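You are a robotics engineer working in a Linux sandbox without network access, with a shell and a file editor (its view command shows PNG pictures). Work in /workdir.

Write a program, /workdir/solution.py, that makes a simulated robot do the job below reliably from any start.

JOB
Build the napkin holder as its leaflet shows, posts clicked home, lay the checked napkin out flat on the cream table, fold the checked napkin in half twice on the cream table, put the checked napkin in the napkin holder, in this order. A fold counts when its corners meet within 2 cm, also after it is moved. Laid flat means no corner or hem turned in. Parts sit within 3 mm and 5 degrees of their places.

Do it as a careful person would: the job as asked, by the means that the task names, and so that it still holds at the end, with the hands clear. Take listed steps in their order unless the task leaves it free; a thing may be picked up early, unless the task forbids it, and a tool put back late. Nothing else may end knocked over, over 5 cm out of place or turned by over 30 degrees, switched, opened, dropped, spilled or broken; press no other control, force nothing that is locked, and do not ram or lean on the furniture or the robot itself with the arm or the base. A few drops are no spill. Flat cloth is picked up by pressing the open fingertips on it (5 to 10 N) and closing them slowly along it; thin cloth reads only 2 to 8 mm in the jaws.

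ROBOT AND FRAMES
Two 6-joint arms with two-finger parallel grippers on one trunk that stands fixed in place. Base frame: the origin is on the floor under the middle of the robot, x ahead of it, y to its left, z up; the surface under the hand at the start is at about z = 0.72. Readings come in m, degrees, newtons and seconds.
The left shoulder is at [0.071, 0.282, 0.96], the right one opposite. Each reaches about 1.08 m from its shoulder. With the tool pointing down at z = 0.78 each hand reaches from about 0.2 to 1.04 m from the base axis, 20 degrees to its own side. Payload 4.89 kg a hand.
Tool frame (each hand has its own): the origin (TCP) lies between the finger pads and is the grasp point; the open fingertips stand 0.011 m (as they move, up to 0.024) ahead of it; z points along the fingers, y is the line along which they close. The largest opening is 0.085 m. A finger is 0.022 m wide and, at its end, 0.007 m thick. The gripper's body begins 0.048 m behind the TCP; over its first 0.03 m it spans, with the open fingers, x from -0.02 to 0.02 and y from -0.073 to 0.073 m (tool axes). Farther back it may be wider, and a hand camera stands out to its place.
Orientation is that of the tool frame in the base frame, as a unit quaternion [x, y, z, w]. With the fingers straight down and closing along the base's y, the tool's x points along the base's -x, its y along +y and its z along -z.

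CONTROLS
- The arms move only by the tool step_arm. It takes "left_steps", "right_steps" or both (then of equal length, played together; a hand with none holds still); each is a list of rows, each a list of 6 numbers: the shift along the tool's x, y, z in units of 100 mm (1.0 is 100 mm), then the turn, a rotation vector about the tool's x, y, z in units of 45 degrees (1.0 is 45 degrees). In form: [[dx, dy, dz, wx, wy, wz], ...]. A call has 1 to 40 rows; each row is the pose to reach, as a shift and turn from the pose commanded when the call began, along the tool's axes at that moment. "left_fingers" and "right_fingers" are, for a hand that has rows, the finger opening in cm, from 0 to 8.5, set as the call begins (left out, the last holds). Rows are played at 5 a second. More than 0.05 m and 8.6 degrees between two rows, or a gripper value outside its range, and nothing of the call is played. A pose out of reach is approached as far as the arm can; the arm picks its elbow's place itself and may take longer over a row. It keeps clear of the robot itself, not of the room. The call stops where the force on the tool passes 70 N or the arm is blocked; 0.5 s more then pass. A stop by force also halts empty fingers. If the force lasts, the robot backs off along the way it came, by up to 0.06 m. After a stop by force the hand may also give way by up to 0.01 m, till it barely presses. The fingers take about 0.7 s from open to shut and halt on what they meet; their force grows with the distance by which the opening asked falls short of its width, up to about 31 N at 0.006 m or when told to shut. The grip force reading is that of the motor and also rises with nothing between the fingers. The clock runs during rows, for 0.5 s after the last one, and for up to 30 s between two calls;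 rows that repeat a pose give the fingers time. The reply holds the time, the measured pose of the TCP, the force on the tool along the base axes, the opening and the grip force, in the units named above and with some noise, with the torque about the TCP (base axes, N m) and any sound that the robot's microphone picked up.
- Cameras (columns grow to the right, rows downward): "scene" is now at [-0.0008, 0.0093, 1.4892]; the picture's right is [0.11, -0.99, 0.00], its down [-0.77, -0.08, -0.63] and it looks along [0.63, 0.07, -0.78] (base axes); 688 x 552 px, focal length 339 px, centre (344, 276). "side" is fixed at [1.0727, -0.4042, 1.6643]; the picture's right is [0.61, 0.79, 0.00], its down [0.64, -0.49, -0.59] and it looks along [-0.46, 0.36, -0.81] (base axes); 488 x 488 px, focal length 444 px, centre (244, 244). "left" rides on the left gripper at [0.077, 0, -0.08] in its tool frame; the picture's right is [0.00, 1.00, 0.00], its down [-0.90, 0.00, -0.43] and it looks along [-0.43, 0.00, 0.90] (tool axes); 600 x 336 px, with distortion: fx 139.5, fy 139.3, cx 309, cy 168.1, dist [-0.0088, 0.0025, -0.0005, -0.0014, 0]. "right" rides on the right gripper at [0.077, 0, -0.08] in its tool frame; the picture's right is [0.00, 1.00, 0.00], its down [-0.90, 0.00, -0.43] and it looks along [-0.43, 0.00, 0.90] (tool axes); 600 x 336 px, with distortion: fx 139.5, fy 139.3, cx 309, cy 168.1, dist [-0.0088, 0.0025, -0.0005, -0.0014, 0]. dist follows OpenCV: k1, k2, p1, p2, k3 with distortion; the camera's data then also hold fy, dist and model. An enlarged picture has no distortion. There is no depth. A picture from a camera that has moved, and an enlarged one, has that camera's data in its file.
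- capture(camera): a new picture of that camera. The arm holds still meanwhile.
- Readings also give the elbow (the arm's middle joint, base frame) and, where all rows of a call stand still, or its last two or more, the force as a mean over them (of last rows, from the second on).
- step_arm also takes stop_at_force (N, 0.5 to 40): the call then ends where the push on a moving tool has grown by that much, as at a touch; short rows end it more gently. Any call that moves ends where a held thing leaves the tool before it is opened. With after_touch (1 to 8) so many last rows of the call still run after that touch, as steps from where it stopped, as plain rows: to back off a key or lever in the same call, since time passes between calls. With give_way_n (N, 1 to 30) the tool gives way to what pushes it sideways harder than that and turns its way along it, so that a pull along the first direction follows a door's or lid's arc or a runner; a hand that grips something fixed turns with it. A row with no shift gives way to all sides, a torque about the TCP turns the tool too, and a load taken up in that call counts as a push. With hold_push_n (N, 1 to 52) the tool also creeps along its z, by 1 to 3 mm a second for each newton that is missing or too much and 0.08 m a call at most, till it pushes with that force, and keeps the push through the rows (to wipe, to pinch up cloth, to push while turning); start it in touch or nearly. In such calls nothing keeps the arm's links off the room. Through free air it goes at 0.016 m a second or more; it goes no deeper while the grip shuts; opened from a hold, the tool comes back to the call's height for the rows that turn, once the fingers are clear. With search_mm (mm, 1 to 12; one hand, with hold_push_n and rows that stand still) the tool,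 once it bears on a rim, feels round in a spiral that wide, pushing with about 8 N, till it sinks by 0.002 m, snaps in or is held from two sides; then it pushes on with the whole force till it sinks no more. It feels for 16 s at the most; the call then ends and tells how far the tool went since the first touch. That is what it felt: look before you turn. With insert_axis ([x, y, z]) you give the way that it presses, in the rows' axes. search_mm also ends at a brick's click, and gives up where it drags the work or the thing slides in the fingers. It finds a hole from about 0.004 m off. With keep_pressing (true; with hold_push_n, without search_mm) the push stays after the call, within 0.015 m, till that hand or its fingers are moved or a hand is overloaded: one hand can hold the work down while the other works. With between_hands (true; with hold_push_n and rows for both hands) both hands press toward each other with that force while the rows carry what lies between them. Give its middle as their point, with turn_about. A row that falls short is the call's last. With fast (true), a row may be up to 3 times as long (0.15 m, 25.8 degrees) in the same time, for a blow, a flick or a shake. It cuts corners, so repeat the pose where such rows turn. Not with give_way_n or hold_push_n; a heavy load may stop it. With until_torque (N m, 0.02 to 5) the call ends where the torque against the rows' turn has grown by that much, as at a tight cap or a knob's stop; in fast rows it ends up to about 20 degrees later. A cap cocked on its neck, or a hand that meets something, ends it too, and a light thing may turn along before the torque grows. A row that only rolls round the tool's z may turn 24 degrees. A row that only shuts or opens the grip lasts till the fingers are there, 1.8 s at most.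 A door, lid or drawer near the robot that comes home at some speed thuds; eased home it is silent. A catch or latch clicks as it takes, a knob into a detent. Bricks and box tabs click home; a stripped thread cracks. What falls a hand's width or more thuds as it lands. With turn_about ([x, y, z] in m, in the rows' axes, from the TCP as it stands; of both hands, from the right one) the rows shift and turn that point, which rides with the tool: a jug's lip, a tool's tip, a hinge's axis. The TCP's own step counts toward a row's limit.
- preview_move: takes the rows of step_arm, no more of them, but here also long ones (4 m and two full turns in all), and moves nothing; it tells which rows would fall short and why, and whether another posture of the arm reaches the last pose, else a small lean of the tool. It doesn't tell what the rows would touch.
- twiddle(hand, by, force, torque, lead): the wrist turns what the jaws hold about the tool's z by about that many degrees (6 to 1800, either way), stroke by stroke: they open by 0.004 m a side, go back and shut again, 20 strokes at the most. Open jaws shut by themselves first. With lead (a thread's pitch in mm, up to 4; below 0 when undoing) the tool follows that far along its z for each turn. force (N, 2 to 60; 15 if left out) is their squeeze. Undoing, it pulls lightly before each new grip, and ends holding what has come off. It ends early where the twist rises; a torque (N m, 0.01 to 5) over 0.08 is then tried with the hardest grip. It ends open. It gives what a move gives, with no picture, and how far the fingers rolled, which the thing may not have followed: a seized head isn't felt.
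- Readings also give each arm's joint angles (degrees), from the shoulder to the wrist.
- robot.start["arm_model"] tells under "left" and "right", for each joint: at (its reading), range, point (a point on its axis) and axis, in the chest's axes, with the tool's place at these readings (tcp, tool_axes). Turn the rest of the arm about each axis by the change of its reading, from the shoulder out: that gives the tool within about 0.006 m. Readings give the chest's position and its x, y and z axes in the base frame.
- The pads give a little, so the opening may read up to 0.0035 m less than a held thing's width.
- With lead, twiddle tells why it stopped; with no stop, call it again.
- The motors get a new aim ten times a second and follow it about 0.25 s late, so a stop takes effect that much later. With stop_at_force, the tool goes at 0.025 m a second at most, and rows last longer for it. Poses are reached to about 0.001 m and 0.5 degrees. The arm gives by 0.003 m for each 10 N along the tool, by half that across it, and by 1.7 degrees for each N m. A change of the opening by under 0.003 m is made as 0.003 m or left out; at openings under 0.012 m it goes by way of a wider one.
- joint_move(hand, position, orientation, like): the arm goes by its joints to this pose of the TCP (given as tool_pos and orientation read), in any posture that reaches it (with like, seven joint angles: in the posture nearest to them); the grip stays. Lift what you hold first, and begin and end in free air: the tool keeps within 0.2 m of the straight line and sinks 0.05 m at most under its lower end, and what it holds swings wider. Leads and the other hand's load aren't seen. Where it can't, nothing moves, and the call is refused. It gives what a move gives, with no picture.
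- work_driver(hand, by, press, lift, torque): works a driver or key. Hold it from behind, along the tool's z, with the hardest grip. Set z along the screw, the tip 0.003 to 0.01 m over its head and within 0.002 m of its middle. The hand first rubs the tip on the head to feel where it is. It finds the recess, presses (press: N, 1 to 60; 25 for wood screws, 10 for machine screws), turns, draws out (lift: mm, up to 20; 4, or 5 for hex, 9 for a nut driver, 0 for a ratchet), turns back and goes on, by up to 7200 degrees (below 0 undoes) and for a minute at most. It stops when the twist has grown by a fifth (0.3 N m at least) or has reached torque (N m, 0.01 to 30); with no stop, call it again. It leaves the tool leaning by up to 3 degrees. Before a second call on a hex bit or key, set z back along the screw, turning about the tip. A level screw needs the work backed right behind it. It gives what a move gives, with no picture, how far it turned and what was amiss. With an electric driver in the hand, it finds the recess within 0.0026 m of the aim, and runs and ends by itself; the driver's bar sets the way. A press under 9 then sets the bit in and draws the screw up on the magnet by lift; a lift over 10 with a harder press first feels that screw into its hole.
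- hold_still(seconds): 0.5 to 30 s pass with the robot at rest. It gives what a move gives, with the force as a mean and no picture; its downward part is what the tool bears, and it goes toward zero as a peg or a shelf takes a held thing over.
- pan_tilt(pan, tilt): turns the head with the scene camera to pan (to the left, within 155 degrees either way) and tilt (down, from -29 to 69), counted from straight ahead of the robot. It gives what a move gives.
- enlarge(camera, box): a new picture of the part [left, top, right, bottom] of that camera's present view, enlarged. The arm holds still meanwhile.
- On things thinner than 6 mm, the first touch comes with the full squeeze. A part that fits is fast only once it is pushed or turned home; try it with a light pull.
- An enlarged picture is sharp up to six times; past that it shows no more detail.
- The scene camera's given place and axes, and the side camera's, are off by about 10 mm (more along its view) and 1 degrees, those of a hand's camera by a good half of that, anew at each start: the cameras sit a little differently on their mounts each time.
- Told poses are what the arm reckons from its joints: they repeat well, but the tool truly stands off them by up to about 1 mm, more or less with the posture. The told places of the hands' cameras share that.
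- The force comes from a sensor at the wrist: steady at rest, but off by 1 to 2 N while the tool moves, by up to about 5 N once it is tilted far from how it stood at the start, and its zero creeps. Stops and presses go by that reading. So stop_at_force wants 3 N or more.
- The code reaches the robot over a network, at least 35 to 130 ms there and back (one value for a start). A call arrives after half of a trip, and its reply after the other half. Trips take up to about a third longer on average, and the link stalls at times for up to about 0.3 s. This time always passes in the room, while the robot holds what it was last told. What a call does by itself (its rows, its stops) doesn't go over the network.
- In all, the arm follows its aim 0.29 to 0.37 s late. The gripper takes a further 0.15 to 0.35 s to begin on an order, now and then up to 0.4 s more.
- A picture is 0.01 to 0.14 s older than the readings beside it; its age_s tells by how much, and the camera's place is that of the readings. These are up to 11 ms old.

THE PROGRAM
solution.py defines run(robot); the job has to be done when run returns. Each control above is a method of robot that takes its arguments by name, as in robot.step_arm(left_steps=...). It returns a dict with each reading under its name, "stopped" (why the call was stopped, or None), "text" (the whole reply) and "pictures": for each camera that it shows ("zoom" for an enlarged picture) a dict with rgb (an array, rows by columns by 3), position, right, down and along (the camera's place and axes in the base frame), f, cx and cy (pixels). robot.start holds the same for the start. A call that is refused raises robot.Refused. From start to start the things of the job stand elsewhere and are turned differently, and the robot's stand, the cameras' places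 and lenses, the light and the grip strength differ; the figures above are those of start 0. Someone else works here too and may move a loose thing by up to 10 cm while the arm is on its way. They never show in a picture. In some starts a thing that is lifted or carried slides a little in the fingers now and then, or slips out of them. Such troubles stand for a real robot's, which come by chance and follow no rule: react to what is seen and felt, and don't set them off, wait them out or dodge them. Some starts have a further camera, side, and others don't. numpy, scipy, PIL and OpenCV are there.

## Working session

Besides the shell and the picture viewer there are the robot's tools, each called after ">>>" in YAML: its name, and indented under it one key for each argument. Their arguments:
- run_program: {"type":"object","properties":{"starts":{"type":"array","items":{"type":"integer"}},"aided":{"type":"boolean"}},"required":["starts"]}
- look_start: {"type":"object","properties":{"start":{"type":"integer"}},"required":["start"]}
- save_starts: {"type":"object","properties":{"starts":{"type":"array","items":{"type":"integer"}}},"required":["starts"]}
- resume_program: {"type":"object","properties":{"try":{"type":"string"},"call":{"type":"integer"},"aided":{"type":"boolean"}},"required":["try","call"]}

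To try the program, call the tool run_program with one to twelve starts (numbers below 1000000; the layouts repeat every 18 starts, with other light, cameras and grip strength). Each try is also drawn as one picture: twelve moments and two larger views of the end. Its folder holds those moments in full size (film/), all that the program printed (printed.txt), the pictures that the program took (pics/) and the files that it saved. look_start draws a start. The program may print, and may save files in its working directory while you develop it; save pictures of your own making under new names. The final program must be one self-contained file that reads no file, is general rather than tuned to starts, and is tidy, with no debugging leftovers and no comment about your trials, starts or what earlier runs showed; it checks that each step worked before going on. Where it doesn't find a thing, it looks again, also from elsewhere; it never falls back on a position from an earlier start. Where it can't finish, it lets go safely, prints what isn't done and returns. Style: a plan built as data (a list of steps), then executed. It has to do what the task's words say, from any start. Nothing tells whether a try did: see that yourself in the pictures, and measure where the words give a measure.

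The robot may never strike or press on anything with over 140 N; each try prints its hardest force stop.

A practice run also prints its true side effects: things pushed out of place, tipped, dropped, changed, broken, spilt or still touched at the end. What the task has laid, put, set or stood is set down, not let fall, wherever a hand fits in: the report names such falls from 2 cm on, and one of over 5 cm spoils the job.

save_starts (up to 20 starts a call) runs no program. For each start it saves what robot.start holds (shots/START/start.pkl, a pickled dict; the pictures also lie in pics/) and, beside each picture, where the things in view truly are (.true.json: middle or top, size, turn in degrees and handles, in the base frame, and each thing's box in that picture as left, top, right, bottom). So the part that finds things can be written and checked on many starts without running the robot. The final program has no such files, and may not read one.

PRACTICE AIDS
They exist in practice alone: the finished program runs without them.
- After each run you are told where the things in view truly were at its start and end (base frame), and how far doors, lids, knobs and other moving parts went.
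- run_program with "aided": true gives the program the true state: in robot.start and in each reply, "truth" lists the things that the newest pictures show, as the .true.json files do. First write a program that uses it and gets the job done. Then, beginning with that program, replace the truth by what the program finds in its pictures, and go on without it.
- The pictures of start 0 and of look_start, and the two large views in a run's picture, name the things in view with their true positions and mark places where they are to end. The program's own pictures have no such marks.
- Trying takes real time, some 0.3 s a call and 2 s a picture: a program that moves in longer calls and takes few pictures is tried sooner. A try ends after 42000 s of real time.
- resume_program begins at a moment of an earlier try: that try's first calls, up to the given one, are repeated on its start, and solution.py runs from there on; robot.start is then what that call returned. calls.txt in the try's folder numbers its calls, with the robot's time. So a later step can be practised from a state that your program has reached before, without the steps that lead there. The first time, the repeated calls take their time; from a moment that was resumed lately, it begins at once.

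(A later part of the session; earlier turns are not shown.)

```bash
cd /workdir && ls && wc -l src/*.py
```

```text
cl.py
ds.py
last.sh
lg.py
lib.py
mk.py
mkdev.sh
mock.py
mont.py
pics
runs
shots
show.sh
solution.py
src
start0
t1.py
t2.py
t3.py
t4.py
t5.py
t6.py
t7.py
t8.py
t9.py
tmp
   255 src/bench.py
   402 src/build.py
    74 src/cl0.py
    52 src/cl1.py
   540 src/cloth.py
   230 src/core.py
    50 src/d1.py
    78 src/dev.py
    82 src/dev0.py
    21 src/e1.py
    24 src/e10.py
    18 src/e11.py
    19 src/e12.py
    40 src/e13.py
    37 src/e14.py
    27 src/e15.py
    42 src/e16.py
    38 src/e17.py
    42 src/e18.py
    31 src/e19.py
    16 src/e2.py
    48 src/e20.py
    16 src/e21.py
    79 src/e22.py
     5 src/e23.py
    59 src/e24.py
    26 src/e3.py
    17 src/e4.py
    19 src/e5.py
    14 src/e6.py
    36 src/e7.py
    35 src/e8.py
    17 src/e9.py
    72 src/eye.py
    92 src/face.py
   158 src/find.py
   154 src/fit.py
    95 src/fold.py
    14 src/m1.py
    14 src/m2.py
    63 src/main.py
   153 src/outline.py
    75 src/page.py
    34 src/rs.py
  3413 total
```

```bash
cd /workdir && cat src/core.py src/eye.py
```

```text
import collections
import functools
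import itertools
import re

import cv2
import numpy as np
from scipy import ndimage, optimize
from scipy.spatial.transform import Rotation

HANDS = ("left", "right")
TABLE = 0.72
UP = np.array([0.0, 0.0, 1.0])
DOWN = np.diag([-1.0, 1.0, -1.0])
TIP = 0.024


class Trouble(Exception):
    """A step did not work out."""


# ---------------------------------------------------------------- geometry

def vec(*values):
    return np.array(values, float)


def norm(v):
    return float(np.linalg.norm(v))


def unit(v):
    return np.asarray(v, float) / max(norm(v), 1e-12)


def at_height(p, z):
    return vec(p[0], p[1], z)


def heading(v):
    return float(np.degrees(np.arctan2(v[1], v[0])))


def direction(degrees):
    return vec(np.cos(np.radians(degrees)), np.sin(np.radians(degrees)), 0)


def wrap(degrees, period=360.0):
    return (degrees + period / 2) % period - period / 2


def rotation(rotvec):
    return cv2.Rodrigues(np.asarray(rotvec, float))[0]


def turn(axis, degrees):
    return rotation(unit(axis) * np.radians(degrees))


def pose(position, axes=None):
    frame = np.eye(4)
    frame[:3, 3] = position
    if axes is not None:
        frame[:3, :3] = axes
    return frame


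def shifted(frame, shift):
    return pose(frame[:3, 3] + shift, frame[:3, :3])


def apply(frame, points):
    return np.asarray(points) @ frame[:3, :3].T + frame[:3, 3]


def facing(yaw, tilt=0.0, lean=0.0):
    """Tool axes: fingers down and the camera's back towards `yaw`; `tilt` swings the fingertips
    forward about the closing line, `lean` swings them to the left."""
    return turn(UP, yaw) @ turn((1, 0, 0), lean) @ turn((0, 1, 0), -tilt) @ DOWN


def swing_and_yaw(axes):
    pivot = np.cross(-UP, axes[:, 2])
    swing = unit(pivot) * np.arctan2(norm(pivot), -axes[2, 2])
    return swing, heading(-(rotation(-swing) @ axes)[:, 0])


# ---------------------------------------------------------------- the arms

class Arm:
    """Closed-form inverse kinematics of one arm, elbow up, from the robot's own arm model."""

    def __init__(self, name, start):
        model = start["arm_model"][name]
        points = np.array(model["point"]) + start["chest position"]
        across = unit(model["axis"][1])
        flat = [p - across * (p @ across) for p in points]
        self.mirror = vec(1, -1 if name == "left" else 1, 1)
        self.root = points[0]
        self.upper, self.fore = norm(flat[3] - flat[1]), norm(flat[4] - flat[3])
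        self.side = abs((points[5] - points[0]) @ across)
        self.wrist = abs((points[6] - points[5]) @ unit(model["axis"][5]))
        self.hand = abs((np.array(model["tcp"]) - model["point"][5]) @ unit(model["axis"][6]))
        self.limits = np.delete(np.array(model["range"]), 2, 0)

    def solve(self, frame):
        """Joint angles and the places of shoulder, elbow, forearm's end and two wrist joints."""
        x, z = frame[:3, 0] * self.mirror, frame[:3, 2] * self.mirror
        centre = (frame[:3, 3] - self.root) * self.mirror - z * self.hand
        if np.hypot(*centre[:2]) < self.side + 0.05:
            return None
        pan = heading(centre) - np.degrees(np.arcsin(self.side / np.hypot(*centre[:2])))
        out, across = direction(pan), direction(pan + 90)
        link = unit(np.cross(z, across))
        end = centre - link * self.wrist - across * self.side
        bend = (end @ end - self.upper ** 2 - self.fore ** 2) / (2 * self.upper * self.fore)
        if abs(bend) >= 1:
            return None
        elbow = np.arccos(bend)
        lift = np.arctan2(end @ out, end[2]) - np.arctan2(self.fore * np.sin(elbow), self.upper + self.fore * bend)
        pitch = np.degrees(lift + elbow) - wrap(np.degrees(np.arctan2(link @ out, link[2])) - 90)
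        roll = np.degrees(np.arctan2(np.cross(x, link) @ z, -x @ link))
        angles = vec(pan, np.degrees(lift), np.degrees(elbow), pitch, np.degrees(np.arccos(z @ across)), roll)
        knee = self.upper * (out * np.sin(lift) + UP * np.cos(lift))
        places = np.array([across * self.side, knee, end, end + across * self.side, centre])
        return angles, places * self.mirror + self.root

    def margin(self, frame):
        """Degrees left to the nearest joint limit or singular posture; below 0 if out of reach."""
        solution = self.solve(frame)
        if solution is None:
            return -90.0
        q = solution[0]
        return float(min((q - self.limits[:, 0]).min(), (self.limits[:, 1] - q).min(),
                         q[2] - 10, q[4] - 20, 160 - q[4]))

    def yaw(self, frame):
        """The tool's yaw, counted so that a straight change of it keeps the last joint in range."""
        yaw = swing_and_yaw(frame[:3, :3])[1]
        solution = self.solve(frame)
        rough = heading(frame[:3, 3] - self.root) if solution is None else \
            (solution[0][0] - solution[0][5]) * self.mirror[1]
        return rough + wrap(yaw - rough)

    def line(self, begin, end):
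        """The pose as a function of the share of the way, and the turn in degrees."""
        swings = [swing_and_yaw(f[:3, :3])[0] for f in (begin, end)]
        yaws = [self.yaw(f) for f in (begin, end)]

        def between(s):
            axes = rotation(swings[0] + s * (swings[1] - swings[0])) @ facing(yaws[0] + s * (yaws[1] - yaws[0]))
            return pose(begin[:3, 3] + s * (end[:3, 3] - begin[:3, 3]), axes)

        stops = [between(s)[:3, :3] for s in np.linspace(0, 1, 5)]
        return between, 4 * max(np.degrees(Rotation.from_matrix(a.T @ b).magnitude())
                                for a, b in zip(stops, stops[1:]))


class Rig:
    """The robot's calls, in poses of the base frame."""

    def __init__(self, robot):
        self.robot = robot
        self.state, self.snaps = dict(robot.start), 0
        self.arms = {hand: Arm(hand, robot.start) for hand in HANDS}

    def call(self, name, **arguments):
        reply = getattr(self.robot, name)(**arguments)
        self.state.update(reply)
        self.snaps += bool(re.search(r"heard:.*(snap|click)", reply["text"]))
        return reply

    def tool(self, hand):
        return pose(self.state[hand + "_tool_pos"], Rotation.from_quat(self.state[hand + "_orientation"]).as_matrix())

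    def place(self, hand):
        return np.array(self.state[hand + "_tool_pos"])

    def force(self, hand):
        return np.array(self.state[hand + "_ft_force"])

    def opening(self, hand):
        return self.state[hand + "_opening"]

    def rows(self, paths, speed):
        """Cut the hands' paths, which have equally many stops, into rows that they play together."""
        rows = {hand: [] for hand in paths}
        last = {hand: self.tool(hand) for hand in paths}
        for stops in zip(*paths.values()):
            goal = dict(zip(paths, stops))
            lines = {hand: self.arms[hand].line(last[hand], goal[hand]) for hand in paths}
            count = max(max(norm(goal[h][:3, 3] - last[h][:3, 3]) * 5 / speed, lines[h][1] / 8.2) for h in paths)
            count = max(1, int(np.ceil(count - 0.02)))
            for hand in paths:
                rows[hand] += [lines[hand][0](k / count) for k in range(1, count + 1)]
            last = goal
        return rows

    def follow(self, paths, speed=0.24, fingers=None, rest=0, **options):
        """Move along straight pieces at `speed` (m/s); `fingers` is an opening in m."""
        rows = self.rows(paths, speed)
        rows = {hand: frames + frames[-1:] * rest for hand, frames in rows.items()}
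        origin = {hand: self.tool(hand) for hand in paths}
        for first in range(0, len(next(iter(rows.values()))), 40):
            arguments = dict(options)
            for hand, frames in rows.items():
                steps = [np.linalg.inv(origin[hand]) @ frame for frame in frames[first:first + 40]]
                arguments[hand + "_steps"] = [
                    np.r_[s[:3, 3] * 10, Rotation.from_matrix(s[:3, :3]).as_rotvec() * 4 / np.pi].tolist()
                    for s in steps]
                origin[hand] = origin[hand] @ steps[-1]
                if fingers is not None:
                    arguments[hand + "_fingers"] = 100 * float(fingers)
            reply = self.call("step_arm", **arguments)
            if reply["stopped"]:
                break
        return reply

    def move(self, hand, *stops, **options):
        return self.follow({hand: stops}, **options)

    def nudge(self, hand, shift, **options):
        return self.move(hand, shifted(self.tool(hand), shift), **options)

    def stay(self, hands, rows=2, fingers=None, **options):
        for hand in [hands] if isinstance(hands, str) else hands:
            options[hand + "_steps"] = [[0.0] * 6] * rows
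            if fingers is not None:
                options[hand + "_fingers"] = 100 * float(fingers)
        return self.call("step_arm", **options)


# ---------------------------------------------------------------- pictures

class View:
    """An undistorted picture; `frame` holds the camera's place and its right, down and along axes."""

    def __init__(self, picture, trim=np.eye(4), white=None):
        self.rgb, self.white = picture["rgb"], white
        self.told = camera_frame(picture)
        self.frame = self.told @ trim
        self.f, self.centre = picture["f"], vec(picture["cx"], picture["cy"]) - 0.5
        self.logs = np.log(cv2.GaussianBlur(self.rgb.astype(np.float32), (0, 0), 0.7) + 12)
        self.fingers = []

    @property
    def place(self):
        return self.frame[:3, 3]

    def project(self, points):
        local = (np.asarray(points) - self.place) @ self.frame[:3, :3]
        return self.centre + self.f * local[..., :2] / np.maximum(local[..., 2:], 1e-4)

    def scale(self, points):
        """Pixels to the metre at these points."""
        return self.f / np.maximum((points - self.place) @ self.frame[:3, 2], 0.02)

    def sample(self, pixels, image=None):
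        """Colours at the pixels; NaN outside the picture."""
        image = self.rgb.astype(np.float32) if image is None else image
        grid = pixels.astype(np.float32).reshape(len(pixels), -1, 2)
        colours = cv2.remap(image, grid, None, cv2.INTER_LINEAR, borderValue=(np.nan,) * 3)
        return colours.reshape(pixels.shape[:-1] + image.shape[2:])


def camera_frame(picture):
    axes = np.column_stack([picture["right"], picture["down"], picture["along"]])
    return pose(picture["position"], Rotation.from_matrix(axes).as_matrix())


class Eye:
    """The camera on one hand; `trim` corrects its told place and `white` is the table's tint in it."""

    def __init__(self, rig, hand):
        self.rig, self.hand = rig, hand
        self.lens = View(rig.robot.start["pictures"][hand])
        self.mount = np.linalg.inv(rig.tool(hand)) @ self.lens.told
        self.trim, self.white = np.eye(4), None

    def look(self, points=None):
        """An enlarged picture that takes in the points as far as it can, or else the whole view."""
        tool, size = self.rig.tool(self.hand), vec(*self.lens.rgb.shape[1::-1])
        low, high = vec(0, 0), size
        if points is not None:
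            self.lens.frame = tool @ self.mount @ self.trim
            pixels = self.lens.project(points).clip(0, size)
            low, high = pixels.min(0), pixels.max(0)
        half = np.maximum((high - low) / 2, 24)
        middle = ((low + high) / 2).clip(half, size - half)
        box = np.r_[np.floor(middle - half), np.ceil(middle + half)].astype(int).tolist()
        picture = self.rig.call("enlarge", camera=self.hand, box=box)["pictures"]["zoom"]
        # The camera's place is reckoned from the tool's reading, so that the two can't disagree.
        place = self.rig.place(self.hand) + camera_frame(picture)[:3, :3] @ self.mount[:3, :3].T @ self.mount[:3, 3]
        view = View({**picture, "position": place}, self.trim, self.white)
        view.fingers = [(fingers_shape(round(self.rig.opening(self.hand), 3)), tool)]
        if self.white is None:
            view.white = self.white = table_white(view)
        return view

    def aim(self, target, distance, axes, slope=0.2):
        """The tool pose with these axes whose camera sees the target, at that slope towards the fingers."""
        return pose(target - axes @ (unit((-slope, 0, 1)) * distance + self.mount[:3, 3]), axes)
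```

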